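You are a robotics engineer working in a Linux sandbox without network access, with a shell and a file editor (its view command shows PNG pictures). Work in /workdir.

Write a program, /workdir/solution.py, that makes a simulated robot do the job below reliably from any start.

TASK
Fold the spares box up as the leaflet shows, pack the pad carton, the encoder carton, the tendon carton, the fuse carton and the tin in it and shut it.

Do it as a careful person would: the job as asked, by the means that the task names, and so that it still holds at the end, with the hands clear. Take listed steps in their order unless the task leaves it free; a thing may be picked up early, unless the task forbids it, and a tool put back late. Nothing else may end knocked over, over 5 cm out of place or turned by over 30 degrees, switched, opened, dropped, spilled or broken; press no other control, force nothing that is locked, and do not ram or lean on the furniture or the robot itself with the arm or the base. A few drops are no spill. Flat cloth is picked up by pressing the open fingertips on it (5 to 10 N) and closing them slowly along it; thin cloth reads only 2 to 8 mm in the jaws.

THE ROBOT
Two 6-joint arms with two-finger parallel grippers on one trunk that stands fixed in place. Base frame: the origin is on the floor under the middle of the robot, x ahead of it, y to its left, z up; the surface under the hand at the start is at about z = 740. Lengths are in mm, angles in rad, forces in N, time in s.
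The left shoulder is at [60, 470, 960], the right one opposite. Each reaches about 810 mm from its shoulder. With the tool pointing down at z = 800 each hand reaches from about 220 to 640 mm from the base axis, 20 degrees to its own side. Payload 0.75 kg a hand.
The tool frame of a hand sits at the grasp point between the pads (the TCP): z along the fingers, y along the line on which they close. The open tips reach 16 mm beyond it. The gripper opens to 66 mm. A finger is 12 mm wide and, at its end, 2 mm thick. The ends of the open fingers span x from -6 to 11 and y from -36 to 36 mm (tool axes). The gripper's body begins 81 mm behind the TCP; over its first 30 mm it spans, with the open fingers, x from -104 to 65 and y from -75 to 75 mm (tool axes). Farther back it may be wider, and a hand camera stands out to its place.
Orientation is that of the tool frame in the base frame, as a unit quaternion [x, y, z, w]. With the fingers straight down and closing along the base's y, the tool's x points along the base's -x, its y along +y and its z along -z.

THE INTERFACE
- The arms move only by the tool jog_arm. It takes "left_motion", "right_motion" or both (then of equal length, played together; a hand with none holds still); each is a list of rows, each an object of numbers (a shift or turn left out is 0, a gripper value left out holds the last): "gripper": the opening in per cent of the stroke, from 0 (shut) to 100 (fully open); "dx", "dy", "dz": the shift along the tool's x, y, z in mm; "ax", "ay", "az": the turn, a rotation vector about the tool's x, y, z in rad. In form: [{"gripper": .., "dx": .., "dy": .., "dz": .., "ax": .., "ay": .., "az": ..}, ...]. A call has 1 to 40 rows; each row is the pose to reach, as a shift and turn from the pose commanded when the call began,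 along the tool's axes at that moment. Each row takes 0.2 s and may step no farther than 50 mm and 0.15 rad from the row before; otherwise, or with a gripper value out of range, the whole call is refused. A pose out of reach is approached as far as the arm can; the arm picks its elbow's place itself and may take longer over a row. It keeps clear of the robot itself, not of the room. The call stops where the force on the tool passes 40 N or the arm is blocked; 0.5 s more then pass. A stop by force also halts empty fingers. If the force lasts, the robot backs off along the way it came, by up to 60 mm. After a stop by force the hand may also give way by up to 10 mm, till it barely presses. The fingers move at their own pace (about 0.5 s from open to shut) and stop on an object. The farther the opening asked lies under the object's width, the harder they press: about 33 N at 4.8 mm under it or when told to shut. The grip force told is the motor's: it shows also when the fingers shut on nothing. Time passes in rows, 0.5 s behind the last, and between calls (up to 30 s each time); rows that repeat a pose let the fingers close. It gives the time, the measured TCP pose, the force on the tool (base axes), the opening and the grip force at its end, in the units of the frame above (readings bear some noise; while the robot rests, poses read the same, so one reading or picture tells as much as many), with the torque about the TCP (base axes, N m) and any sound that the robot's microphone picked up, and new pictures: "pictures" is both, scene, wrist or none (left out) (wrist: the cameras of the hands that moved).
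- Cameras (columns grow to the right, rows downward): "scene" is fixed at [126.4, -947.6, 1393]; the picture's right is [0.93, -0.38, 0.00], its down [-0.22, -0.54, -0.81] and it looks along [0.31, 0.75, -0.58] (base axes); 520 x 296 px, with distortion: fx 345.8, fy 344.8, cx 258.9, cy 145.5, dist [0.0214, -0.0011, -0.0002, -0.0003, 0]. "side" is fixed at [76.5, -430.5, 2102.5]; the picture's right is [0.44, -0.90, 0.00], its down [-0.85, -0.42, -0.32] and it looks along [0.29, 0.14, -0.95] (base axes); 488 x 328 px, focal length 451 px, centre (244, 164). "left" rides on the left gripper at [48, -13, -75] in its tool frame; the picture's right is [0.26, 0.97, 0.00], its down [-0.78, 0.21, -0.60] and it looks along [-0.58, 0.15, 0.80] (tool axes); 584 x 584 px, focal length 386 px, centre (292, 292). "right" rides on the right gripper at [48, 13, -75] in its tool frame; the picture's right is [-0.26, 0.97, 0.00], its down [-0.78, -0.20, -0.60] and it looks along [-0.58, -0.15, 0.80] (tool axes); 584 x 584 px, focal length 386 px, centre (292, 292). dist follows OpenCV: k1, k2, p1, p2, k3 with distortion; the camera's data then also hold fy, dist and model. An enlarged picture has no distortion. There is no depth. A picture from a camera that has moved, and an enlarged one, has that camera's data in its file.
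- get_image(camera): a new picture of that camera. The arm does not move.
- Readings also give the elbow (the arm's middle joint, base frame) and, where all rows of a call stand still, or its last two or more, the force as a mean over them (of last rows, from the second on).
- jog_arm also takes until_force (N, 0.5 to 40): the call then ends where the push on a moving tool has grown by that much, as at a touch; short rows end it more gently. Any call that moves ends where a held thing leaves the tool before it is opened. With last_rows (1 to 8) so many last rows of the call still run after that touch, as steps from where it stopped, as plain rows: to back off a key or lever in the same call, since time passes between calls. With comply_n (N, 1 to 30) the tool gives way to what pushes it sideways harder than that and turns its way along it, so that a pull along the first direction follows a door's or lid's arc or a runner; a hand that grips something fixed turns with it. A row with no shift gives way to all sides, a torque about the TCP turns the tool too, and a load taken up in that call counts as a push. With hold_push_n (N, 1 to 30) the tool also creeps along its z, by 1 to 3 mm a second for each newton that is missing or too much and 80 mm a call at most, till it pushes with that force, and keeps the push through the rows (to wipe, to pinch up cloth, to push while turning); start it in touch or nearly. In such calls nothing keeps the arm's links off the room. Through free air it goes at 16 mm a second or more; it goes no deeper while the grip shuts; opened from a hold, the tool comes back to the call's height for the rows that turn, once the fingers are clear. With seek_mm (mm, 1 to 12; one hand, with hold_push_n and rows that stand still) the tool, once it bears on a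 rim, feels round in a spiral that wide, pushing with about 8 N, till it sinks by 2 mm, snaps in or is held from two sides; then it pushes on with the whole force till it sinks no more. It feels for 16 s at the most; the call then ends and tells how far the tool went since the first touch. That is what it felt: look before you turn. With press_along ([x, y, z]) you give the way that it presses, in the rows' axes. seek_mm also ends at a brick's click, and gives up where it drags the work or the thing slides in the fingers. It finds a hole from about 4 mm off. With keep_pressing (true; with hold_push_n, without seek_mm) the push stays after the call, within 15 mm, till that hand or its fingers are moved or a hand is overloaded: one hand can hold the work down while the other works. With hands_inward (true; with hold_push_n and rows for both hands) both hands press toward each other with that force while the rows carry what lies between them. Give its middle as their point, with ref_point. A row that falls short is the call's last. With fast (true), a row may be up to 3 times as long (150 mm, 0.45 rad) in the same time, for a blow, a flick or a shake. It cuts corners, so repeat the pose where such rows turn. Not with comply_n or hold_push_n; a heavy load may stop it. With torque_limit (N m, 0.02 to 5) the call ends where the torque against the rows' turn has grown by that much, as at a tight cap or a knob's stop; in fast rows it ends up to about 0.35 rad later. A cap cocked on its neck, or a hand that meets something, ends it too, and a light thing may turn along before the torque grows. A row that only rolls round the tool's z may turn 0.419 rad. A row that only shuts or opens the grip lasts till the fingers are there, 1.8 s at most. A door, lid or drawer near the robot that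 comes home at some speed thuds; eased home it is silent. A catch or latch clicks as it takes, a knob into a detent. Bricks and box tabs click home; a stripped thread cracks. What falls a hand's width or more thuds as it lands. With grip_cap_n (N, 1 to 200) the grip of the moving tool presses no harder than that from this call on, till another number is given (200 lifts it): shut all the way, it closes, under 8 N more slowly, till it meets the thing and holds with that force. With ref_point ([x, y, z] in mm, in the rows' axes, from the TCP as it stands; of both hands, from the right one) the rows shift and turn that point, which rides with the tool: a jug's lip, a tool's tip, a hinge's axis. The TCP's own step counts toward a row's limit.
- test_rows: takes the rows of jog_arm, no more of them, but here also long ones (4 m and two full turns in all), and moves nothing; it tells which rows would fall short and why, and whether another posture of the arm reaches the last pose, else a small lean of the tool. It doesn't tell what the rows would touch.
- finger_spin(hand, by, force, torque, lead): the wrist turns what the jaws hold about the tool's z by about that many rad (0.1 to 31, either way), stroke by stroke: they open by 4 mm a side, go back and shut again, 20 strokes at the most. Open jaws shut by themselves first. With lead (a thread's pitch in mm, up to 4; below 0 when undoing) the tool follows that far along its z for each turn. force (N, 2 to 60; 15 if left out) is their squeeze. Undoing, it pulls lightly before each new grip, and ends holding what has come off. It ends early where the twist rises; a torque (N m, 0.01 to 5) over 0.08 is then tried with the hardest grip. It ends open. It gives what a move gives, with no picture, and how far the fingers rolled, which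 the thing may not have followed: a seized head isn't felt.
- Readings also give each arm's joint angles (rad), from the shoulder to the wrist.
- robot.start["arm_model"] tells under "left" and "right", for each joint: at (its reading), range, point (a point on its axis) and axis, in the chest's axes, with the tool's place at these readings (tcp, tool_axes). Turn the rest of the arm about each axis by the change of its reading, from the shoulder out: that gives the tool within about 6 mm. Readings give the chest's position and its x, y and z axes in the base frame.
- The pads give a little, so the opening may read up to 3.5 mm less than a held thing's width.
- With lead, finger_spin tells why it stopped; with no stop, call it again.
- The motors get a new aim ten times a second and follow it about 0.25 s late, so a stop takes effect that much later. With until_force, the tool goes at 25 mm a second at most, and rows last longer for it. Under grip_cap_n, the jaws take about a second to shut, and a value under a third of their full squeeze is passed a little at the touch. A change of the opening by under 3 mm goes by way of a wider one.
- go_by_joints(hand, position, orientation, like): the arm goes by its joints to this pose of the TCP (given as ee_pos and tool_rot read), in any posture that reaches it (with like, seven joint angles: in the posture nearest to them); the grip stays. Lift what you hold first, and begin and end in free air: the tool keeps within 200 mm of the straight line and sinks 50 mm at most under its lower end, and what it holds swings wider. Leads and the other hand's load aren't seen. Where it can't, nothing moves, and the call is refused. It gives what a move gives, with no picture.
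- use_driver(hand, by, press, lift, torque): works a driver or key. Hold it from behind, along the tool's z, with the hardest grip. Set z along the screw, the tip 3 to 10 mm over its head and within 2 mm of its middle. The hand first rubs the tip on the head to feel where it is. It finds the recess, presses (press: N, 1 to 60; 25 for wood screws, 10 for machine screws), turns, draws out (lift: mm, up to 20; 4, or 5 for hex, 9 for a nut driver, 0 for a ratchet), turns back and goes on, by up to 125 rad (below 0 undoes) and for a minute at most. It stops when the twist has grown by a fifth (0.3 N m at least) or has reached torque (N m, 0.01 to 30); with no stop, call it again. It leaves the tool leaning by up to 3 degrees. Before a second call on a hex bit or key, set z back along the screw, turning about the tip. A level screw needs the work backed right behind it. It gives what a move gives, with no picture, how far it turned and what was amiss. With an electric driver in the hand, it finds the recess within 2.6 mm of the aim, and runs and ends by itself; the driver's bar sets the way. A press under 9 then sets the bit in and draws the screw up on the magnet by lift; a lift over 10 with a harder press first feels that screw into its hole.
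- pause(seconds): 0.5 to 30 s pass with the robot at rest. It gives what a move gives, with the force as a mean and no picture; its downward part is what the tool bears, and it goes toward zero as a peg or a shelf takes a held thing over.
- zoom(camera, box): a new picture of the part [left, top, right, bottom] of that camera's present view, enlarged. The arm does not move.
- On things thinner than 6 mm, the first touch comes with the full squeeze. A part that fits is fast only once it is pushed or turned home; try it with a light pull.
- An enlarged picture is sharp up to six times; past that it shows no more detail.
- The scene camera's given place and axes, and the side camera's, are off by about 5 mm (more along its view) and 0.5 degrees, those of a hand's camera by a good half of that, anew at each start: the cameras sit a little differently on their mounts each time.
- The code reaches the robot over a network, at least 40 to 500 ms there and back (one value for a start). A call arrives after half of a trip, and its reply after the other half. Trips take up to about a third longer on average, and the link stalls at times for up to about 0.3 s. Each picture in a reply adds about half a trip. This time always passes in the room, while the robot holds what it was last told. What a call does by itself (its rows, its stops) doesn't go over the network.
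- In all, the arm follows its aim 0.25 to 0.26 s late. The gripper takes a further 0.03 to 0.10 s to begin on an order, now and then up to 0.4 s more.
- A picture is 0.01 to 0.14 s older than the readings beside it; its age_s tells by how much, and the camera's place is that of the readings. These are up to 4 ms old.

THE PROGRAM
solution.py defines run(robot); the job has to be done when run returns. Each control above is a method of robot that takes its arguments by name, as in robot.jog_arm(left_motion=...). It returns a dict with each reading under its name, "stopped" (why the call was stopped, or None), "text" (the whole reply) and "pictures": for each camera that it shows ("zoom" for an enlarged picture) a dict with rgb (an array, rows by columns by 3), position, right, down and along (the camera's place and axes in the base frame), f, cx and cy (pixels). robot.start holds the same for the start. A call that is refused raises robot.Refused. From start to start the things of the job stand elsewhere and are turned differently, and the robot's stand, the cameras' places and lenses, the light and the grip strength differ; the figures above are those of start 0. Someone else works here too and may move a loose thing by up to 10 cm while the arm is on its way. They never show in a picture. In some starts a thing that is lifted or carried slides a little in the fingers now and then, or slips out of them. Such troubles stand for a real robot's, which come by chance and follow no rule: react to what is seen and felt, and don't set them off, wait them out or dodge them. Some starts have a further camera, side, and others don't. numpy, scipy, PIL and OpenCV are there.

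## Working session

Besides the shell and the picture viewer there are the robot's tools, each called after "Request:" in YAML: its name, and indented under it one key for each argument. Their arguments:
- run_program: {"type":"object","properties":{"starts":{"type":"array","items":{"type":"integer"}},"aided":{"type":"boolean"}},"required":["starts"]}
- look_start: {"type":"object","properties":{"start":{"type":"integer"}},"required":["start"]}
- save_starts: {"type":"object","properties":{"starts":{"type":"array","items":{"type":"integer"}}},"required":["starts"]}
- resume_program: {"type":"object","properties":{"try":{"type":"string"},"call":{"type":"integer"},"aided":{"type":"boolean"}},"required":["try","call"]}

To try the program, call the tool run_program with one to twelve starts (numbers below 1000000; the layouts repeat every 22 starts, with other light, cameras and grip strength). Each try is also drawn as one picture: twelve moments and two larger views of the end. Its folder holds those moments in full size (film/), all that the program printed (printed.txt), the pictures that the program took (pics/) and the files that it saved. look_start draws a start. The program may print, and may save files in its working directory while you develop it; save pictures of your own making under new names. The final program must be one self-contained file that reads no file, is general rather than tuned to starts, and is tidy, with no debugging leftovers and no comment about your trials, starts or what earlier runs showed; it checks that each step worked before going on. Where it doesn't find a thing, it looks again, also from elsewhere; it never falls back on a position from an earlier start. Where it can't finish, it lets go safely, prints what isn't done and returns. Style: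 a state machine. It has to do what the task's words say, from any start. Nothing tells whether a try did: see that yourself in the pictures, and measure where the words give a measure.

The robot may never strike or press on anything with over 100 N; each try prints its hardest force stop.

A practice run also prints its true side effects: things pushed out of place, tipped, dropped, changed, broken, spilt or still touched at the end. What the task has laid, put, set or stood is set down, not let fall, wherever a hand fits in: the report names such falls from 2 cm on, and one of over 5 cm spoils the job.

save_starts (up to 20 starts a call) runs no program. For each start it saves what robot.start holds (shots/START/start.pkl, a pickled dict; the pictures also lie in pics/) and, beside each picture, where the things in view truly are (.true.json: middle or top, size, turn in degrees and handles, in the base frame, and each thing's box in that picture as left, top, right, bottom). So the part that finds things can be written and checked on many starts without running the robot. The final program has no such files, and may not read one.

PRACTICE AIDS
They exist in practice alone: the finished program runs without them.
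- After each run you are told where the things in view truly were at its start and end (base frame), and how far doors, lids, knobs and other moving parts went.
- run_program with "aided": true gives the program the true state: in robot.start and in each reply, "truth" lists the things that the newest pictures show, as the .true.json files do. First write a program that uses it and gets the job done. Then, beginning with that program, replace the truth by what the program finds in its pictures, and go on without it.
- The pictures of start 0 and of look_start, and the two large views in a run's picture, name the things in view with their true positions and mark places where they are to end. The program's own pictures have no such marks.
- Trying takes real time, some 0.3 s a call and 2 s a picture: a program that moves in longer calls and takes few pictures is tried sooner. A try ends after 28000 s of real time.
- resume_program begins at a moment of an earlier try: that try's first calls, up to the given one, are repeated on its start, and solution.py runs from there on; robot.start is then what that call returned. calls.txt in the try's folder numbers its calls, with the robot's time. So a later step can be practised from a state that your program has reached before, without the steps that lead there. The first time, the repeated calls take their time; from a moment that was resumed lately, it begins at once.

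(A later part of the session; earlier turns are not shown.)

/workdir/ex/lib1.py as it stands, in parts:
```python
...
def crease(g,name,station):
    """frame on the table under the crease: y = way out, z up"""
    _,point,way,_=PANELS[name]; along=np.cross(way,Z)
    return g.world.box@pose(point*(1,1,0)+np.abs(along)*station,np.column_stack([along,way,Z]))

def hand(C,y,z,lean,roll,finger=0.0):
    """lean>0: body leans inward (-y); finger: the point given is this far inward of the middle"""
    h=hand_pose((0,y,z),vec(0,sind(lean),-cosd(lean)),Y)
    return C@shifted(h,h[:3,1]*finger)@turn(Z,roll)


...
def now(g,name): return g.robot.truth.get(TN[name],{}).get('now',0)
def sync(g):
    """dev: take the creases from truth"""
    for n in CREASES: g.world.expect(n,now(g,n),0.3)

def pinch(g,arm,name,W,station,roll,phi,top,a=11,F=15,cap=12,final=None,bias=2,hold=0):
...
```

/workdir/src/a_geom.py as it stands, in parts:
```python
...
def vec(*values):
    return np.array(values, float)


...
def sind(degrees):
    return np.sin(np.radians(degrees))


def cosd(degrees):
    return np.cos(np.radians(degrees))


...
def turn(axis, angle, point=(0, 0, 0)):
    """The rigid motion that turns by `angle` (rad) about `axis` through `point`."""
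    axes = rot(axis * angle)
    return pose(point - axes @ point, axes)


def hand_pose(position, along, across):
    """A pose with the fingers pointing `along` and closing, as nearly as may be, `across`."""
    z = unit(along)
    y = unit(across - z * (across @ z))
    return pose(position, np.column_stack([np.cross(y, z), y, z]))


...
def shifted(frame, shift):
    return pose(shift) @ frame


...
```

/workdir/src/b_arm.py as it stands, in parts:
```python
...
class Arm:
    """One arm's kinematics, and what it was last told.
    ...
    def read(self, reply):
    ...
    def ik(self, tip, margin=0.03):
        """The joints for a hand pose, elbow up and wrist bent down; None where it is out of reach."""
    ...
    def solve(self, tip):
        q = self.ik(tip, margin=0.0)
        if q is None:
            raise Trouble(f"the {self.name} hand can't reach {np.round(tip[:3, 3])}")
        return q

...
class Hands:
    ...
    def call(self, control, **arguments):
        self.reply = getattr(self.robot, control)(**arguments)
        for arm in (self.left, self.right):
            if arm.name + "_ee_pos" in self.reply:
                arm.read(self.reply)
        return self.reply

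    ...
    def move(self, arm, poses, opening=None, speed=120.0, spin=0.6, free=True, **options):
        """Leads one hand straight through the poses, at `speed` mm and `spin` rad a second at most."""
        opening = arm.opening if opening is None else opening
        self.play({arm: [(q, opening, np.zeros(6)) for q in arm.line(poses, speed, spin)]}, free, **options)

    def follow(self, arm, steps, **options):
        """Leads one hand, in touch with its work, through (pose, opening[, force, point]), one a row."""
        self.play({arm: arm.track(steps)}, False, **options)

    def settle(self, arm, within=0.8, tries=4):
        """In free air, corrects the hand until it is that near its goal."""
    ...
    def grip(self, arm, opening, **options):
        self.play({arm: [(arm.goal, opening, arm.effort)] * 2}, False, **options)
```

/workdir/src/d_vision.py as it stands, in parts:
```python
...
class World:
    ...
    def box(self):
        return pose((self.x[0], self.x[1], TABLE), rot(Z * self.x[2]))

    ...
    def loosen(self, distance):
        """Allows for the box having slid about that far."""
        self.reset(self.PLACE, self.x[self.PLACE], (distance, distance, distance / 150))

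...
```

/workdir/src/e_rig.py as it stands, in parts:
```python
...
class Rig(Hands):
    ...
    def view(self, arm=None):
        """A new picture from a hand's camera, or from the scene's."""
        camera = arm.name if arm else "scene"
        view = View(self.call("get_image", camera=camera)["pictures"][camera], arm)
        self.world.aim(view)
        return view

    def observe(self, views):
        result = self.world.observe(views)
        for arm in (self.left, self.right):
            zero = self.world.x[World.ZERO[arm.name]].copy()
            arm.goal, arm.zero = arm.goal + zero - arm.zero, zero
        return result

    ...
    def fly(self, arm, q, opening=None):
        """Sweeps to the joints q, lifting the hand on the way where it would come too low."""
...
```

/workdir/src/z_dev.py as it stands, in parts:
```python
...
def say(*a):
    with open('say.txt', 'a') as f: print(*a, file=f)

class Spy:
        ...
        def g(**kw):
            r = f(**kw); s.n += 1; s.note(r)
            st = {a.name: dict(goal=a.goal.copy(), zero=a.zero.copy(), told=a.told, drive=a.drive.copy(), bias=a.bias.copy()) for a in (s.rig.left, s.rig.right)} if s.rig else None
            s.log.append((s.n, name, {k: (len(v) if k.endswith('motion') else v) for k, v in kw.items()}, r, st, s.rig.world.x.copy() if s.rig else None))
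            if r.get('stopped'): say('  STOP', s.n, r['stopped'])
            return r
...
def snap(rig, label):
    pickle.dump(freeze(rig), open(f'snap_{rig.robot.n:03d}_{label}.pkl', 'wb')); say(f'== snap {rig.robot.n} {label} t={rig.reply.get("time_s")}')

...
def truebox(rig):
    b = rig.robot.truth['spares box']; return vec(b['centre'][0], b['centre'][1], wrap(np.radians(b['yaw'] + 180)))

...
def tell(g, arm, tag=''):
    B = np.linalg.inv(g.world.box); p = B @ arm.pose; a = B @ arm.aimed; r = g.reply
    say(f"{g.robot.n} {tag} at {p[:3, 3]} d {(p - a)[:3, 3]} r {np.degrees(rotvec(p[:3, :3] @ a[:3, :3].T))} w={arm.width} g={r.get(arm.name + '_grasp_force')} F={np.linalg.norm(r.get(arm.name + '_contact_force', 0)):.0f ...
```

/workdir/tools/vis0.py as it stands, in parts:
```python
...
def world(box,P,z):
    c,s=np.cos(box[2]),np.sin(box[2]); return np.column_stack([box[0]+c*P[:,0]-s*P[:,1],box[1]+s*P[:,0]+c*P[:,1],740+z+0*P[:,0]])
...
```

```bash
cd /workdir && cat >> ex/lib1.py <<'E'

def stand(g,arm,name,W,station,roll,phi,top,hold=0):
    """grasp a partly raised panel, letting it stand up in the jaws, and fold it over to top"""
    w=g.world; C=crease(g,name,station); h=W*sind(phi)-2; edge=W*cosd(phi)+1.25*sind(phi)
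    over=lambda z: hand(C,edge+6,z,0,roll,-33)
    g.fly(arm,arm.solve(over(80)),66); w.loosen(3); sync(g); g.observe([g.view(arm)]); C=crease(g,name,station)
    g.move(arm,[over(14)]); g.move(arm,[over(4)],speed=30); tell(g,arm,'over')
    steps=[]
    for f in np.r_[phi,phi,np.arange(phi+2,50,4),55,62,70,80,90]:
        o=h/np.tan(np.radians(min(f,89.9)))+2.5/sind(f)-0.087*h*(f<80); zt=W*sind(f)-h+2.5; yb=W*cosd(f)+1.25
        steps.append((hand(C,yb,zt,0,roll,-max(o,2.5)/2),o if f<80 else 0))
    k=len(steps)//2
    g.follow(arm,steps[:k],grip_cap_n=200); tell(g,arm,'half'); g.follow(arm,steps[k:]+steps[-1:]); tell(g,arm,'raised')
    r=W-h; H=lambda f,z=0: hand(C,r*cosd(f),1.25+r*sind(f)+z,f-90,roll)
    for t in np.linspace(90,top,3)[1:]:
        g.move(arm,[H(f) for f in np.linspace(t-(top-90)/2,t,5)],free=False,spin=0.35); tell(g,arm,'%.0f'%t)
    if hold: g.call('pause',seconds=hold); tell(g,arm,'held')
    g.move(arm,[H(f) for f in np.linspace(top,85,8)],free=False,spin=0.5); tell(g,arm,'back')
    g.grip(arm,55); g.move(arm,[shifted(H(90),Z*55)]); tell(g,arm,'free')
    return now(g,name)
E
cat > ex/p8.py <<'E'
def experiment(g):
    L,R,w=g.left,g.right,g.world
    n=('side',-1); phi=25.8; g.call('get_image',camera='right')
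    for top,hold in ((100,0),(120,0),(120,25),(140,0)):
        phi=stand(g,R,n,51.1,0,0,phi,top,hold=hold); snap(g,'p')
    g.call('pause',seconds=30); tell(g,R)
E
./b ex/p8.py 026_start14 60
```

```text
904 lines
```

Request:
resume_program:
  try: "026_start14"
  call: 60
  aided: true

```text
start 14: the program ran to its end; ended at 227 s after 47 calls; force stops 0; side effects: none; picture: runs/027_start14/film.png
truly, at the start (base frame, mm): spares box middle [352.0, -164.0, 741.0], turned -176.0 degrees; pad carton middle [352.0, 107.0, 749.0], turned 105.0 degrees; spares box inside top [352.0, -166.0, 743.0], turned -176.0 degrees; encoder carton middle [333.0, 206.0, 750.0], turned 29.0 degrees; tendon carton middle [562.0, 183.0, 749.0], turned -138.0 degrees; fuse carton middle [433.0, 133.0, 749.0], turned 119.0 degrees; tin middle [636.0, 120.0, 749.0], turned 178.0 degrees; spares box right side middle [245.0, -172.0, 741.0], turned to -0.0 degrees (shut 90.0, open 0.0); spares box front wall middle [343.0, -52.0, 741.0], turned to -0.0 degrees (shut 90.0, open 0.0); spares box right front ear middle [237.0, -60.0, 741.0], turned to -0.0 degrees (shut 90.0, open 0.0); spares box wall top middle [341.0, -23.0, 741.0], turned to -0.0 degrees (shut 90.0, open 0.0); spares box back wall middle [361.0, -276.0, 741.0], turned to -0.0 degrees (shut 90.0, open 0.0); spares box left side middle [459.0, -155.0, 741.0], turned to -0.0 degrees (shut 90.0, open 0.0); spares box inner wall middle [339.0, 5.0, 741.0], turned to -0.0 degrees (shut 90.0, open 0.0); spares box right back ear middle [254.0, -284.0, 741.0], turned to 0.0 degrees (shut 90.0, open 0.0); spares box left front ear middle [450.0, -43.0, 741.0], turned to -0.0 degrees (shut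 90.0, open 0.0)
truly, at the end (base frame, mm): spares box middle [422.0, -136.0, 742.0], turned -177.0 degrees; pad carton middle [352.0, 107.0, 749.0], turned 105.0 degrees; spares box inside top [422.0, -137.0, 743.0], turned -177.0 degrees; encoder carton middle [333.0, 206.0, 750.0], turned 29.0 degrees; tendon carton middle [562.0, 183.0, 749.0], turned -138.0 degrees; fuse carton middle [433.0, 133.0, 749.0], turned 119.0 degrees; tin middle [636.0, 120.0, 749.0], turned 178.0 degrees; spares box right side middle [333.0, -140.0, 766.0], turned to 73.3 degrees (shut 90.0, open 0.0); spares box right front ear middle [328.0, -27.0, 766.0], turned to 0.1 degrees (shut 90.0, open 0.0); spares box right back ear middle [338.0, -251.0, 766.0], turned to -0.1 degrees (shut 90.0, open 0.0); spares box front wall middle [417.0, -24.0, 742.0], turned to 0.2 degrees (shut 90.0, open 0.0); spares box back wall middle [427.0, -248.0, 742.0], turned to -0.2 degrees (shut 90.0, open 0.0); spares box wall top middle [416.0, 5.0, 742.0], turned to -0.0 degrees (shut 90.0, open 0.0); spares box inner wall middle [414.0, 34.0, 742.0], turned to 0.0 degrees (shut 90.0, open 0.0); spares box left side middle [529.0, -131.0, 742.0], turned to 1.3 degrees (shut 90.0, open 0.0); spares box left front ear middle [524.0, -19.0, 742.0], turned to 0.4 degrees (shut 90.0, open 0.0)
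truly, parts that move: spares box right side turns from 90 (shut) to 0 (open) degrees: -0 at the start, -0 to 131.4 on the way, 73.3 at the end; spares box front wall turns from 90 (shut) to 0 (open) degrees: -0 at the start, -0 to 0.4 on the way, 0.2 at the end; spares box right front ear turns from 90 (shut) to 0 (open) degrees: -0 at the start, -0 to 0.1 on the way, 0.1 at the end; spares box wall top turns from 90 (shut) to 0 (open) degrees: -0 at the start, -0.1 to -0 on the way, -0 at the end; spares box back wall turns from 90 (shut) to 0 (open) degrees: -0 at the start, -0.7 to 0.3 on the way, -0.2 at the end; spares box left side turns from 90 (shut) to 0 (open) degrees: -0 at the start, -0 to 1.5 on the way, 1.3 at the end; spares box inner wall turns from 90 (shut) to 0 (open) degrees: -0 at the start, -0 to -0 on the way, 0 at the end; spares box right back ear turns from 90 (shut) to 0 (open) degrees: 0 at the start, -0.1 to 0.3 on the way, -0.1 at the end
```

```bash
cd /workdir && cat runs/027*/say.txt
```

```text
65 over at [-100.5    0.9    4.4] d [0.4 0.9 0.4] r [0.3 0.  0.1] w=65.9 g=0.1 F=9 | right side=25.8 | box [402.0, -134.0, 741.0] -179.0 tilt 0
66 half at [-108.7   -0.7   15.8] d [ 0.  -0.7  0.8] r [0.2 0.2 0.2] w=26.8 g=1.5 F=13 | right side=36.0 | box [402.0, -136.0, 743.0] -179.0 tilt 1
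67 raised at [-81.2   1.7  35.6] d [0.2 1.7 2.2] r [ 0.5 -0.1  0.3] w=7.4 g=9.9 F=11 | right side=66.5 left side=1.5 | box [418.0, -134.0, 744.0] -179.0 tilt 2
68 95 at [-77.4   2.1  34.3] d [1.3 2.1 2.3] r [ 0.3 -0.5  0.3] w=7.4 g=9.8 F=10 | right side=72.0 back wall=-0.7 left side=1.4 | box [419.0, -134.0, 743.0] -179.0 tilt 1
69 100 at [-74.4   1.5  34.4] d [1.6 1.5 2.8] r [ 0.5 -0.7  0.2] w=7.4 g=9.8 F=10 | right side=77.2 left side=1.4 | box [419.0, -134.0, 742.0] -179.0 tilt 0
70 back at [-84.9   0.1  33.1] d [-0.8  0.1  1.1] r [0.2 0.1 0.2] w=6.7 g=6.4 F=14 | right side=66.0 left side=1.2 | box [414.0, -135.0, 743.0] -179.0 tilt 1
72 free at [-80.3  -0.   89.8] d [ 1.1 -0.   2.7] r [ 0.3 -0.4  0. ] w=54.7 g=0.0 F=8 | right side=39.7 left side=1.2 | box [418.0, -135.0, 741.0] -180.0 tilt 0
== snap 72 p t=124.6
76 over at [-94.   -0.3   3.3] d [ 0.5 -0.3 -0.7] r [-0.   0.2  0. ] w=65.9 g=0.1 F=8 | right side=39.7 left side=1.2 | box [418.0, -135.0, 741.0] -180.0 tilt 0
77 half at [-102.5    0.6   12.7] d [-0.1  0.6  1.9] r [ 0.1 -0.3  0.2] w=24.3 g=0.9 F=9 | right side=49.2 left side=1.0 | box [417.0, -135.0, 742.0] -179.0 tilt 0
78 raised at [-82.1   3.   27.4] d [-0.7  3.   4.5] r [ 0.5 -0.5  0.4] w=4.6 g=4.6 F=15 | right side=80.4 left side=1.0 | box [424.0, -134.0, 741.0] -179.0 tilt 0
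79 105 at [-74.4   3.7  25.8] d [1.7 3.7 4.8] r [ 0.7 -0.6  0.1] w=4.2 g=3.9 F=13 | right side=95.9 left side=1.0 | box [424.0, -133.0, 741.0] -179.0 tilt 0
80 120 at [-68.3   3.7  24.2] d [2.9 3.7 5.2] r [ 0.7 -0.6  0.1] w=4.2 g=4.7 F=12 | right side=110.9 left side=1.0 | box [424.0, -133.0, 741.0] -179.0 tilt 0
81 back at [-84.    0.4  23.3] d [-0.8  0.4  1.7] r [0.4 0.1 0.2] w=3.8 g=3.7 F=13 | right side=77.6 left side=1.0 | box [422.0, -136.0, 741.0] -179.0 tilt 0
83 free at [-78.7   1.5  78.7] d [2.7 1.5 2. ] r [ 0.6 -0.4 -0.1] w=55.1 g=0.2 F=8 | right side=55.6 left side=0.9 | box [422.0, -136.0, 741.0] -179.0 tilt 0
== snap 83 p t=139.6
87 over at [-83.5  -0.4   4.3] d [ 0.8 -0.4  0.3] r [0.1 0.  0.1] w=66.2 g=0.0 F=5 | right side=55.6 left side=0.9 | box [422.0, -136.0, 741.0] -179.0 tilt 0
88 half at [-97.8  -1.6   5.2] d [ 0.3 -1.6  1. ] r [ 0.  -0.3  0.1] w=27.1 g=0.2 F=12 | right side=55.1 left side=0.9 | box [420.0, -135.0, 741.0] -178.0 tilt 0
89 raised at [-80.6  -0.1  15.5] d [ 0.8 -0.1  2.1] r [ 0.3 -0.2  0.5] w=2.2 g=30.3 F=10 | right side=87.3 left side=1.1 | box [424.0, -135.0, 746.0] -178.0 tilt 2
90 105 at [-76.6   1.   12.7] d [1.9 1.  0.9] r [ 0.5 -0.7  0.3] w=2.2 g=30.5 F=12 | right side=102.3 left side=1.2 | box [426.0, -134.0, 744.0] -178.0 tilt 2
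91 120 at [-73.4   0.5  12.7] d [2.5 0.5 2. ] r [ 0.4 -0.7  0.2] w=2.2 g=30.5 F=13 | right side=116.9 left side=1.3 | box [427.0, -134.0, 745.0] -178.0 tilt 2
92 held at [-73.2   0.9  11.8] d [2.8 0.9 1.1] r [ 0.4 -0.2  0.2] w=2.2 g=30.3 F=4 | right side=117.5 left side=1.3 | box [428.0, -134.0, 744.0] -178.0 tilt 2
93 back at [-84.5   0.2  12.5] d [-2.1  0.2  0.4] r [0.1 0.2 0.3] w=2.2 g=30.2 F=15 | right side=83.5 left side=1.3 | box [420.0, -135.0, 744.0] -179.0 tilt 2
95 free at [-80.    1.1  70.1] d [1.4 1.1 2.9] r [ 0.5 -0.3  0.2] w=54.7 g=0.0 F=8 | right side=69.4 left side=1.3 | box [421.0, -135.0, 742.0] -178.0 tilt 0
== snap 95 p t=179.1
99 over at [-71.9   0.4   5. ] d [1.7 0.4 1. ] r [ 0.3 -0.3  0.2] w=65.9 g=0.0 F=8 | right side=69.4 left side=1.3 | box [421.0, -135.0, 742.0] -178.0 tilt 0
100 half at [-95.8   0.9   2.8] d [0.6 0.9 4.3] r [ 0.3 -0.3 -0.2] w=31.2 g=0.0 F=13 | right side=69.2 left side=1.1 | box [422.0, -135.0, 741.0] -178.0 tilt 0
101 raised at [-79.6   0.9   8.6] d [1.7 0.9 0.8] r [ 0.2 -0.1  0. ] w=1.9 g=30.9 F=11 | right side=88.2 left side=1.1 | box [425.0, -134.0, 744.0] -178.0 tilt 1
102 115 at [-77.4   1.    8. ] d [1.7 1.  2. ] r [ 0.2 -0.7  0.2] w=1.8 g=30.1 F=13 | right side=112.5 left side=1.1 | box [426.0, -133.0, 743.0] -177.0 tilt 1
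103 140 at [-74.1   2.6   8.6] d [3.2 2.6 3.9] r [ 0.1 -1.1 -0.2] w=2.4 g=31.1 F=19 | right side=131.4 left side=1.5 | box [429.0, -132.0, 744.0] -178.0 tilt 2
104 back at [-83.7  -0.7   6.8] d [-1.8 -0.7  0.3] r [0.1 0.1 0.1] w=1.9 g=31.0 F=14 | right side=84.3 left side=1.3 | box [422.0, -136.0, 743.0] -178.0 tilt 1
106 free at [-78.6   0.5  64.6] d [2.8 0.5 3.1] r [ 0.4 -0.4 -0. ] w=55.3 g=0.1 F=8 | right side=73.3 left side=1.3 | box [422.0, -136.0, 742.0] -177.0 tilt 0
== snap 106 p t=196.3
107  at [-76.8   2.6  71.1] d [4.6 2.6 9.5] r [ 1.  -0.7 -0.2] w=55.3 g=0.2 F=5 | right side=73.3 left side=1.3 | box [422.0, -136.0, 742.0] -177.0 tilt 0
== snap 107 end t=226.9
```

```bash
cd /workdir
python3 - <<'E'
s=open('/workdir/ex/lib1.py').read()
s=s.replace("    if hold: g.call('pause',seconds=hold); tell(g,arm,'held')\n    g.move(arm,[H(f) for f in np.linspace(top,85","    for k in range(int(np.ceil(hold/30))): g.call('pause',seconds=min(hold,30))\n    tell(g,arm,'held')\n    g.move(arm,[H(f) for f in np.linspace(top,85")
s=s.replace("; tell(g,arm,'over')\n    steps","\n    steps").replace("; tell(g,arm,'half');",";").replace("; tell(g,arm,'%.0f'%t)","").replace("; tell(g,arm,'back')","")
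open('/workdir/ex/lib1.py','w').write(s)
E
cat > ex/p8.py <<'E'
def experiment(g):
    L,R,w=g.left,g.right,g.world
    n=('side',-1); phi=55.6; g.call('get_image',camera='right')
    for top,hold in ((122,1),(122,5),(122,15),(122,30),(122,60),(122,120),(140,30),(140,60)):
        phi=stand(g,R,n,51.1,0,0,phi,top,hold=hold)
E
./b ex/p8.py 027_start14 83
```

```text
904 lines
```

Request:
resume_program:
  try: "027_start14"
  call: 83
  aided: true

```text
start 14: the program ran to its end; ended at 473 s after 84 calls; force stops 0; side effects: spares box is still touched; spares box right side is still touched; picture: runs/028_start14/film.png
truly, at the start (base frame, mm): spares box middle [352.0, -164.0, 741.0], turned -176.0 degrees; pad carton middle [352.0, 107.0, 749.0], turned 105.0 degrees; spares box inside top [352.0, -166.0, 743.0], turned -176.0 degrees; encoder carton middle [333.0, 206.0, 750.0], turned 29.0 degrees; tendon carton middle [562.0, 183.0, 749.0], turned -138.0 degrees; fuse carton middle [433.0, 133.0, 749.0], turned 119.0 degrees; tin middle [636.0, 120.0, 749.0], turned 178.0 degrees; spares box right side middle [245.0, -172.0, 741.0], turned to -0.0 degrees (shut 90.0, open 0.0); spares box front wall middle [343.0, -52.0, 741.0], turned to -0.0 degrees (shut 90.0, open 0.0); spares box right front ear middle [237.0, -60.0, 741.0], turned to -0.0 degrees (shut 90.0, open 0.0); spares box wall top middle [341.0, -23.0, 741.0], turned to -0.0 degrees (shut 90.0, open 0.0); spares box back wall middle [361.0, -276.0, 741.0], turned to -0.0 degrees (shut 90.0, open 0.0); spares box left side middle [459.0, -155.0, 741.0], turned to -0.0 degrees (shut 90.0, open 0.0); spares box inner wall middle [339.0, 5.0, 741.0], turned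 to -0.0 degrees (shut 90.0, open 0.0); spares box right back ear middle [254.0, -284.0, 741.0], turned to 0.0 degrees (shut 90.0, open 0.0); spares box left front ear middle [450.0, -43.0, 741.0], turned to -0.0 degrees (shut 90.0, open 0.0)
truly, at the end (base frame, mm): spares box middle [437.0, -128.0, 743.0], turned -174.0 degrees; pad carton middle [352.0, 107.0, 749.0], turned 105.0 degrees; spares box inside top [437.0, -130.0, 744.0], turned -174.0 degrees; encoder carton middle [333.0, 206.0, 750.0], turned 29.0 degrees; tendon carton middle [562.0, 183.0, 749.0], turned -138.0 degrees; fuse carton middle [433.0, 133.0, 749.0], turned 119.0 degrees; tin middle [636.0, 120.0, 749.0], turned 178.0 degrees; spares box right side middle [366.0, -135.0, 767.0], turned to 113.8 degrees (shut 90.0, open 0.0); spares box right front ear middle [355.0, -23.0, 766.0], turned to 0.1 degrees (shut 90.0, open 0.0); spares box right back ear middle [378.0, -246.0, 768.0], turned to 0.2 degrees (shut 90.0, open 0.0); spares box front wall middle [425.0, -16.0, 742.0], turned to 0.6 degrees (shut 90.0, open 0.0); spares box back wall middle [449.0, -240.0, 743.0], turned to -0.6 degrees (shut 90.0, open 0.0); spares box wall top middle [422.0, 13.0, 742.0], turned to -0.0 degrees (shut 90.0, open 0.0); spares box left side middle [544.0, -117.0, 742.0], turned to 0.8 degrees (shut 90.0, open 0.0); spares box inner wall middle [419.0, 41.0, 743.0], turned to -0.0 degrees (shut 90.0, open 0.0); spares box left front ear middle [532.0, -5.0, 742.0], turned to 0.5 degrees (shut 90.0, open 0.0)
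truly, parts that move: spares box right side turns from 90 (shut) to 0 (open) degrees: -0 at the start, -0 to 120.9 on the way, 113.8 at the end; spares box front wall turns from 90 (shut) to 0 (open) degrees: -0 at the start, -0 to 0.7 on the way, 0.6 at the end; spares box right front ear turns from 90 (shut) to 0 (open) degrees: -0 at the start, -0 to 0.1 on the way, 0.1 at the end; spares box wall top turns from 90 (shut) to 0 (open) degrees: -0 at the start, -0 to -0 on the way, -0 at the end; spares box back wall turns from 90 (shut) to 0 (open) degrees: -0 at the start, -0.8 to 0.3 on the way, -0.6 at the end; spares box left side turns from 90 (shut) to 0 (open) degrees: -0 at the start, -0 to 1.5 on the way, 0.8 at the end; spares box inner wall turns from 90 (shut) to 0 (open) degrees: -0 at the start, -0 to -0 on the way, -0 at the end; spares box right back ear turns from 90 (shut) to 0 (open) degrees: 0 at the start, 0 to 0.3 on the way, 0.2 at the end
```

```bash
cd /workdir; cut -c1-170 runs/028*/say.txt
```

```text
90 raised at [-80.5   0.1  15.8] d [0.9 0.1 2.4] r [ 0.2 -0.2  0.3] w=1.9 g=31.1 F=12 | right side=88.3 left side=1.1 | box [424.0, -135.0, 744.0] -179.0 tilt 2
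93 held at [-73.2   0.7  12.9] d [2.4 0.7 2.4] r [ 0.2 -0.5  0.3] w=1.9 g=31.0 F=14 | right side=119.6 left side=1.2 | box [426.0, -134.0, 743.0] -178.0 tilt 1
96 free at [-80.1   0.9  70.8] d [1.3 0.9 3.6] r [ 0.5 -0.5  0. ] w=54.8 g=0.0 F=7 | right side=65.5 left side=1.1 | box [422.0, -136.0, 742.0] -179.0 tilt 0
102 raised at [-79.8   0.8  10.4] d [1.6 0.8 1.3] r [ 0.2 -0.2 -0.1] w=1.9 g=30.9 F=12 | right side=87.4 left side=1.1 | box [426.0, -134.0, 745.0] -178.0 tilt 2
105 held at [-76.1   0.5   8.2] d [1.8 0.5 1.4] r [ 0.3 -0.7  0.3] w=1.9 g=31.2 F=9 | right side=118.3 left side=1.4 | box [428.0, -133.0, 744.0] -177.0 tilt 1
108 free at [-78.6   0.5  66. ] d [2.8 0.5 3.2] r [ 0.4 -0.2 -0.1] w=55.3 g=0.1 F=7 | right side=68.6 left side=1.3 | box [424.0, -135.0, 742.0] -178.0 tilt 0
114 raised at [-80.5   2.3   8.7] d [0.8 2.3 0.7] r [ 0.3 -0.2 -0.1] w=1.9 g=31.1 F=11 | right side=88.1 left side=1.0 | box [428.0, -131.0, 744.0] -177.0 tilt 1
117 held at [-75.    1.8   7.9] d [3.4 1.8 1.9] r [ 0.3 -0.6 -0.1] w=1.9 g=31.6 F=8 | right side=117.6 left side=1.4 | box [432.0, -131.0, 743.0] -177.0 tilt 1
120 free at [-79.7  -0.9  65.5] d [ 1.7 -0.9  3.8] r [ 0.5 -0.5 -0. ] w=55.0 g=0.0 F=8 | right side=68.6 left side=1.2 | box [427.0, -133.0, 742.0] -177.0 tilt 0
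126 raised at [-80.7   0.1  10. ] d [0.7 0.1 2. ] r [ 0.5 -0.3  0.1] w=1.7 g=30.9 F=10 | right side=88.3 left side=1.1 | box [430.0, -132.0, 743.0] -176.0 tilt 1
129 held at [-75.6   0.4   6.7] d [2.9 0.4 0.8] r [ 0.4 -0.3  0.2] w=1.7 g=31.0 F=3 | right side=120.9 left side=1.1 | box [432.0, -131.0, 742.0] -176.0 tilt 0
132 free at [-79.9   1.   62.8] d [1.5 1.  1. ] r [ 0.2 -0.4  0. ] w=54.8 g=0.1 F=9 | right side=71.5 front wall=0.7 left side=1.1 left front ear=0.6 | box [429.0, -132.0
138 raised at [-81.3   0.9   7.6] d [0.1 0.9 0.4] r [ 0.2 -0.4  0.2] w=1.7 g=31.0 F=10 | right side=88.4 left side=0.9 | box [432.0, -130.0, 743.0] -175.0 tilt 1
142 held at [-76.4   0.4   6. ] d [2.6 0.4 0.8] r [ 0.3 -0.3  0.1] w=1.7 g=31.2 F=2 | right side=119.9 left side=1.2 | box [435.0, -130.0, 742.0] -175.0 tilt 1
145 free at [-80.7   1.1  61.7] d [0.7 1.1 0.8] r [ 0.4 -0.3  0.3] w=55.3 g=0.0 F=7 | right side=71.5 left side=1.1 | box [431.0, -132.0, 742.0] -175.0 tilt 0
151 raised at [-81.6   1.5   8.1] d [-0.2  1.5  1. ] r [ 0.3 -0.1  0.2] w=2.0 g=31.0 F=11 | right side=88.6 left side=1.0 | box [433.0, -128.0, 743.0] -174.0 tilt 1
157 held at [-76.9   2.2   4.8] d [ 2.1  2.2 -0.4] r [ 0.1 -0.4 -0.3] w=2.0 g=31.0 F=2 | right side=120.5 left side=0.9 | box [437.0, -127.0, 742.0] -175.0 tilt 0
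160 free at [-81.3   0.7  65.5] d [0.1 0.7 4.6] r [ 0.4 -0.4 -0. ] w=55.0 g=0.1 F=7 | right side=71.5 left side=0.9 | box [433.0, -129.0, 742.0] -174.0 tilt 0
166 raised at [-82.4   3.1   7.4] d [-1.   3.1  0.2] r [ 0.5 -0.2 -0.3] w=2.0 g=31.3 F=12 | right side=89.0 left side=0.8 | box [434.0, -127.0, 743.0] -174.0 tilt 1
ution.py", line 794, in run
    try: experiment(rig)
  File "solution.py", line 902, in experiment
    phi=stand(g,R,n,51.1,0,0,phi,top,hold=hold)
  File "solution.py", line 892, in stand
    g.move(arm,[H(f) for f in np.linspace(t-(top-90)/2,t,5)],free=False,spin=0.35)
  File "solution.py", line 307, in move
    self.play({arm: [(q, opening, np.zeros(6)) for q in arm.line(poses, speed, spin)]}, free, **options)
  File "solution.py", line 216, in line
    following = self.solve(blend(here, there, i / count))
  File "solution.py", line 187, in solve
    raise Trouble(f"the {self.name} hand can't reach {np.round(tip[:3, 3])}")
<run_path>.Trouble: the right hand can't reach [ 361. -136.  744.]

== snap 167 end t=473.3
```

```bash
cd /workdir
cat >> ex/lib1.py <<'E'

def relook(g,arm,d=8):
    g.world.loosen(d); v=g.view(arm); sync(g); m=g.observe([v]); say('   look',m,(g.world.x[:3]-truebox(g))*[1,1,57])

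def shift(g,arm,name,roll,target,station=0):
    w=g.world; C=crease(g,name,station); phi=now(g,name); y=45*cosd(phi)
    g.fly(arm,arm.solve(hand(C,y,85,0,roll)),50); relook(g,arm); C=crease(g,name,station)
    g.move(arm,[hand(C,y,14,0,roll)],speed=70); g.follow(arm,[(hand(C,y*k,14,0,roll),o) for k,o in ((1,30),(.7,15),(.3,0),(0,0),(0,0))]); tell(g,arm,'got')
    w.x[:3]=target; C=crease(g,name,station); g.move(arm,[hand(C,0,15,0,roll)],speed=60,spin=0.2); g.settle(arm,2,2); tell(g,arm,'moved')
    g.grip(arm,55); g.move(arm,[hand(C,0,85,0,roll)]); relook(g,arm)

def ear(g,arm,s,e,top,r=36,z=22):
    w=g.world; name=('ear',s,e); phi=now(g,('side',s))
    def H(f,z,out=0,roll=0,pitch=0):
        T=hand_pose((81.4*s+out*s,(83.2+r)*e,z),vec(0,-e*sind(pitch),-cosd(pitch)),X)@turn(Z,roll)
        return w.box@turn(Z,np.radians(f)*s*e,vec(81.4*s,83.2*e,0))@T
    best=None
    for pitch in (0,-12,-20):
        for roll in (0,np.pi):
            qs=[arm.ik(H(f,z,0,roll,pitch)) for f in np.linspace(0,top,8)]+[arm.ik(H(0,85,8,roll,pitch))]
            if all(q is not None for q in qs) and np.abs(np.diff(np.array(qs[:8])[:,5])).max()<1:
                c=np.abs(np.array(qs)[:,5]).max()+abs(pitch)
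                if best is None or c<best[0]: best=(c,roll,pitch)
    _,roll,pitch=best; out=40*cosd(phi); K=lambda f,z,o=0: H(f,z,o,roll,pitch)
    g.fly(arm,arm.solve(K(0,85,out)),45); relook(g,arm)
    g.move(arm,[K(0,z,out)],speed=70); g.follow(arm,[(K(0,z,out*k),o) for k,o in ((1,30),(.7,15),(.3,0),(0,0),(0,0))]); tell(g,arm,f'got {roll:.0f} {pitch}')
    for a,b in ((0,top/2),(top/2,top)):
        g.move(arm,[K(f,z) for f in np.linspace(a,b,8)],speed=50,spin=0.6,free=False); tell(g,arm,'%.0f'%b)
    g.call('pause',seconds=3); g.move(arm,[K(f,z) for f in np.linspace(top,0.6*top,5)],speed=50,spin=0.6,free=False)
    g.grip(arm,25); g.move(arm,[K(0.6*top,90)]); tell(g,arm,'free')

def wall(g,arm,n,W,station,roll,a=11,top=135):
    phi=now(g,n)
    for k in range(4):
        if phi>18: break
        phi=pinch(g,arm,n,W,station,roll,phi,44,a=a,F=15 if phi<4 else 11,cap=12 if phi<4 else 10,hold=3)
    return stand(g,arm,n,W,station,roll,phi,top,hold=3)
E
cat > ex/p8.py <<'E'
def experiment(g):
    L,R,w=g.left,g.right,g.world
    g.call('get_image',camera='right'); R.told=None; R.goal=R.joints
    shift(g,R,('side',-1),0,(380,-150,0)); snap(g,'shifted')
    wall(g,R,('side',1),51.1,0,np.pi); snap(g,'sides')
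    for s,e in ((-1,-1),(1,-1),(-1,1),(1,1)):
        ear(g,R,s,e,140); snap(g,'ear')
E
./b ex/p8.py 027_start14 106
```

```text
943 lines
```

Request:
resume_program:
  try: "027_start14"
  call: 106
  aided: true

```text
start 14: the program ran to its end; ended at 348 s after 75 calls; force stops 0; side effects: spares box right front ear is still touched; picture: runs/029_start14/film.png
truly, at the start (base frame, mm): spares box middle [352.0, -164.0, 741.0], turned -176.0 degrees; pad carton middle [352.0, 107.0, 749.0], turned 105.0 degrees; spares box inside top [352.0, -166.0, 743.0], turned -176.0 degrees; encoder carton middle [333.0, 206.0, 750.0], turned 29.0 degrees; tendon carton middle [562.0, 183.0, 749.0], turned -138.0 degrees; fuse carton middle [433.0, 133.0, 749.0], turned 119.0 degrees; tin middle [636.0, 120.0, 749.0], turned 178.0 degrees; spares box right side middle [245.0, -172.0, 741.0], turned to -0.0 degrees (shut 90.0, open 0.0); spares box front wall middle [343.0, -52.0, 741.0], turned to -0.0 degrees (shut 90.0, open 0.0); spares box right front ear middle [237.0, -60.0, 741.0], turned to -0.0 degrees (shut 90.0, open 0.0); spares box wall top middle [341.0, -23.0, 741.0], turned to -0.0 degrees (shut 90.0, open 0.0); spares box back wall middle [361.0, -276.0, 741.0], turned to -0.0 degrees (shut 90.0, open 0.0); spares box left side middle [459.0, -155.0, 741.0], turned to -0.0 degrees (shut 90.0, open 0.0); spares box inner wall middle [339.0, 5.0, 741.0], turned to -0.0 degrees (shut 90.0, open 0.0); spares box right back ear middle [254.0, -284.0, 741.0], turned to 0.0 degrees (shut 90.0, open 0.0); spares box left front ear middle [450.0, -43.0, 741.0], turned to -0.0 degrees (shut 90.0, open 0.0)
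truly, at the end (base frame, mm): spares box middle [322.0, -131.0, 742.0], turned -152.0 degrees; pad carton middle [348.0, 115.0, 749.0], turned 97.0 degrees; spares box inside top [323.0, -133.0, 743.0], turned -152.0 degrees; encoder carton middle [333.0, 206.0, 750.0], turned 29.0 degrees; tendon carton middle [562.0, 183.0, 749.0], turned -138.0 degrees; fuse carton middle [433.0, 133.0, 749.0], turned 119.0 degrees; tin middle [636.0, 120.0, 749.0], turned 178.0 degrees; spares box left side middle [399.0, -90.0, 766.0], turned to 76.6 degrees (shut 90.0, open 0.0); spares box left front ear middle [345.0, 9.0, 766.0], turned to -0.5 degrees (shut 90.0, open 0.0); spares box left back ear middle [452.0, -188.0, 766.0], turned to -0.5 degrees (shut 90.0, open 0.0); spares box front wall middle [268.0, -33.0, 742.0], turned to 0.0 degrees (shut 90.0, open 0.0); spares box wall top middle [255.0, -7.0, 742.0], turned to -0.0 degrees (shut 90.0, open 0.0); spares box back wall middle [375.0, -230.0, 742.0], turned to -0.0 degrees (shut 90.0, open 0.0); spares box inner wall middle [241.0, 18.0, 742.0], turned to -0.0 degrees (shut 90.0, open 0.0); spares box right side middle [244.0, -173.0, 766.0], turned to 74.5 degrees (shut 90.0, open 0.0); spares box right back ear middle [311.0, -250.0, 772.0], turned to 55.0 degrees (shut 90.0, open 0.0)
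truly, parts that move: spares box right side turns from 90 (shut) to 0 (open) degrees: -0 at the start, -0 to 131.4 on the way, 74.5 at the end; spares box front wall turns from 90 (shut) to 0 (open) degrees: -0 at the start, -0 to 0.3 on the way, 0 at the end; spares box right front ear turns from 90 (shut) to 0 (open) degrees: -0 at the start, -0 to 4.1 on the way, 1.7 at the end; spares box wall top turns from 90 (shut) to 0 (open) degrees: -0 at the start, -0.1 to -0 on the way, -0 at the end; spares box back wall turns from 90 (shut) to 0 (open) degrees: -0 at the start, -0.4 to 1.8 on the way, -0 at the end; spares box left side turns from 90 (shut) to 0 (open) degrees: -0 at the start, -0 to 134.7 on the way, 76.6 at the end; spares box inner wall turns from 90 (shut) to 0 (open) degrees: -0 at the start, -0 to -0 on the way, -0 at the end; spares box right back ear turns from 90 (shut) to 0 (open) degrees: 0 at the start, -0.1 to 106.8 on the way, 55 at the end
```

```bash
cd /workdir; cut -c1-220 runs/029*/say.txt
```

```text
   look (np.int64(84), np.int64(93)) [ 3.4  1.9 -0.4]
112 got at [-80.2   0.3  13.5] d [ 1.2  0.3 -0.5] r [ 0.2 -0.2 -0.3] w=2.1 g=30.8 F=8 | right side=89.7 left side=1.2 | box [423.0, -134.0, 742.0] -178.0 tilt 0
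114 moved at [-80.3   0.   14.7] d [ 1.1  0.  -0.3] r [ 0.1  0.  -0.1] w=2.1 g=30.4 F=9 | right side=89.4 left side=1.1 | box [378.0, -150.0, 743.0] -180.0 tilt 1
   look (np.int64(92), np.int64(102)) [ 3.5  0.4 -0.1]
== snap 117 shifted t=None
124 shut at [105.7  -0.7   2.5] d [ 4.4 -0.7  1.8] r [ 0.2 -1.   0.1] w=59.2 g=8.1 F=29 | left side=1.1 right side=73.2 | box [380.0, -150.0, 741.0] -180.0 tilt 0
125 15 at [104.   -0.9  10.7] d [-0.6 -0.9  0.2] r [-0.2  0.6  0.2] w=55.8 g=8.7 F=31 | left side=19.8 right side=73.2 | box [380.0, -150.0, 741.0] -180.0 tilt 0
126 44 at [95.2 -2.  21.5] d [-1.7 -2.  -2.4] r [0.  0.4 0.2] w=48.9 g=0.2 F=24 | left side=19.6 right side=73.0 | box [379.0, -151.0, 741.0] 180.0 tilt 0
127 held at [94.9 -2.  21.5] d [-2.  -2.  -2.4] r [-0.   0.4  0.3] w=48.8 g=0.1 F=23 | left side=19.6 right side=73.0 | box [379.0, -151.0, 741.0] 180.0 tilt 0
129 up at [109.5   0.4  78.2] d [0.3 0.4 0.7] r [ 0.3 -0.1  0.2] w=66.1 g=0.0 F=16 | left side=19.6 right side=73.0 | box [378.0, -151.0, 741.0] 180.0 tilt 0
135 raised at [82.5 -1.9 37.7] d [ 1.1 -1.9 -0.7] r [0.1 0.1 0.3] w=5.2 g=18.4 F=18 | left side=72.1 right side=72.6 | box [367.0, -155.0, 741.0] -179.0 tilt 0
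138 held at [55.  -0.1 28.4] d [-0.9 -0.1  1.7] r [-0.  -0.   0.3] w=2.0 g=30.8 F=8 | left side=134.7 right side=72.5 | box [378.0, -151.0, 741.0] 180.0 tilt 0
141 free at [80.4  0.9 90.6] d [-1.   0.9 -1.6] r [-0.2  0.3  0.1] w=54.9 g=0.1 F=17 | left side=76.7 left back ear=-0.6 right side=72.5 | box [380.0, -151.0, 741.0] -179.0 tilt 0
== snap 141 sides t=252.9
   look (np.int64(82), np.int64(85)) [ 3.1  1.2 -0.3]
145 got 0 0 at [ -81.  -120.    21.8] d [ 0.4 -0.8 -0.2] r [ 0.1 -0.1  0.3] w=2.1 g=30.8 F=8 | right back ear=1.7 back wall=1.6 right side=90.0 left back ear=-0.6 left lid wing=0.7 left side=76.3 | box [381.0, -150.0, 74
146 70 at [-45.8 -96.4  21.6] d [ 1.8 -0.9 -0.4] r [ 0.1 -0.1  0. ] w=2.1 g=30.9 F=8 | right back ear=37.1 back wall=1.8 right side=90.7 left back ear=-0.6 left side=76.3 left lid wing=0.7 | box [319.0, -120.0, 745.0] -1
147 140 at [-56.7 -56.5  20.7] d [ 1.6 -0.9 -1.3] r [-0.1  0.2 -0.2] w=2.1 g=30.8 F=5 | right back ear=106.4 right side=92.0 left back ear=-0.6 left side=76.2 right front ear=4.1 | box [318.0, -125.0, 742.0] -146.0 tilt 
151 free at [-43.4 -85.3  91.9] d [2.2 1.7 1.9] r [ 0.2 -0.2  0.1] w=24.8 g=0.0 F=7 | right back ear=55.1 right side=76.1 left back ear=-0.6 left side=76.2 left lid wing=0.7 right front ear=1.7 | box [324.0, -124.0, 742.
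== snap 151 ear t=278.8
   look (np.int64(3), np.int64(127)) [ 53.3 -17.  -28.6]
155 got 3 0 at [  82.1 -120.8   20.8] d [ 0.7 -1.6 -1.2] r [-0.1  0.2  0.1] w=0.0 g=24.1 F=15 | left lid wing=0.7 left back ear=-0.6 right back ear=55.1 left side=76.2 right side=75.8 | box [324.0, -124.0, 742.0] -150.0 
156 70 at [ 47.7 -94.6  22.8] d [0.1 0.9 0.8] r [ 0.4 -0.2  0.4] w=0.0 g=23.9 F=5 | left lid wing=0.7 right back ear=55.1 left side=76.2 right side=75.7 | box [324.0, -124.0, 742.0] -150.0 tilt 0
157 140 at [ 58.7 -54.8  21.7] d [ 0.4  0.8 -0.3] r [ 0.2 -0.1  0.4] w=0.0 g=23.8 F=13 | left lid wing=0.7 left side=76.2 right back ear=55.1 right side=75.6 | box [324.0, -124.0, 742.0] -150.0 tilt 0
161 free at [ 45.5 -86.3  91.9] d [-0.1  0.7  1.9] r [ 0.3 -0.1  0.3] w=24.9 g=0.1 F=7 | right back ear=55.1 left lid wing=0.7 left side=76.2 right side=75.4 | box [324.0, -124.0, 741.0] -150.0 tilt 0
== snap 161 ear t=302.4
   look (np.int64(1), np.int64(45)) [ 53.4 -20.  -28.2]
165 got 3 0 at [-80.8 119.8  22.5] d [0.6 0.6 0.5] r [-0.1  0.1  0.3] w=0.0 g=24.0 F=13 | right front ear=1.7 left side=76.2 right side=75.2 right back ear=55.1 | box [324.0, -124.0, 741.0] -150.0 tilt 0
166 70 at [-47.4  93.2  19.2] d [ 0.2 -2.3 -2.8] r [-0.2 -0.   0.1] w=0.0 g=23.4 F=18 | left side=76.2 right front ear=1.7 right side=75.0 | box [324.0, -124.0, 741.0] -150.0 tilt 0
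167 140 at [-57.6  53.1  21.7] d [ 0.6 -2.6 -0.3] r [ 0.1 -0.3  0.1] w=0.0 g=24.2 F=16 | left side=76.2 right side=75.0 right front ear=1.7 right back ear=55.1 | box [324.0, -124.0, 741.0] -150.0 tilt 0
171 free at [-45.2  90.2  90.1] d [0.4 3.2 0.1] r [0.5 0.2 0.1] w=24.8 g=0.1 F=7 | left side=76.2 right side=74.8 right front ear=1.7 right back ear=55.1 | box [324.0, -124.0, 741.0] -150.0 tilt 0
== snap 171 ear t=325.4
   look (np.int64(1), np.int64(89)) [ 46.9 -20.2 -28.1]
175 got 0 -12 at [ 80.2 118.3  19.5] d [-1.2 -0.9 -2.5] r [0.1 0.2 0.2] w=0.0 g=24.2 F=23 | left side=76.2 right side=74.7 right back ear=55.0 | box [324.0, -124.0, 741.0] -150.0 tilt 0
176 70 at [51.  95.4 22.9] d [ 3.4 -0.2  0.9] r [ 0.3 -0.6  0.1] w=0.0 g=24.3 F=10 | left side=76.2 right side=74.7 right back ear=55.0 | box [324.0, -124.0, 741.0] -150.0 tilt 0
177 140 at [58.7 55.4 20.1] d [ 0.5 -0.3 -1.9] r [0.1 0.1 0. ] w=0.0 g=24.5 F=6 | left side=76.2 right back ear=55.0 right side=74.7 left lid wing=0.6 | box [324.0, -124.0, 741.0] -150.0 tilt 0
181 free at [46.7 86.  88.6] d [ 1.1 -1.  -1.4] r [ 0.1 -0.2  0.1] w=25.0 g=0.0 F=8 | left side=76.6 right side=74.5 right back ear=55.0 | box [322.0, -131.0, 742.0] -152.0 tilt 0
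== snap 181 ear t=348.4
== snap 181 end t=348.4
```

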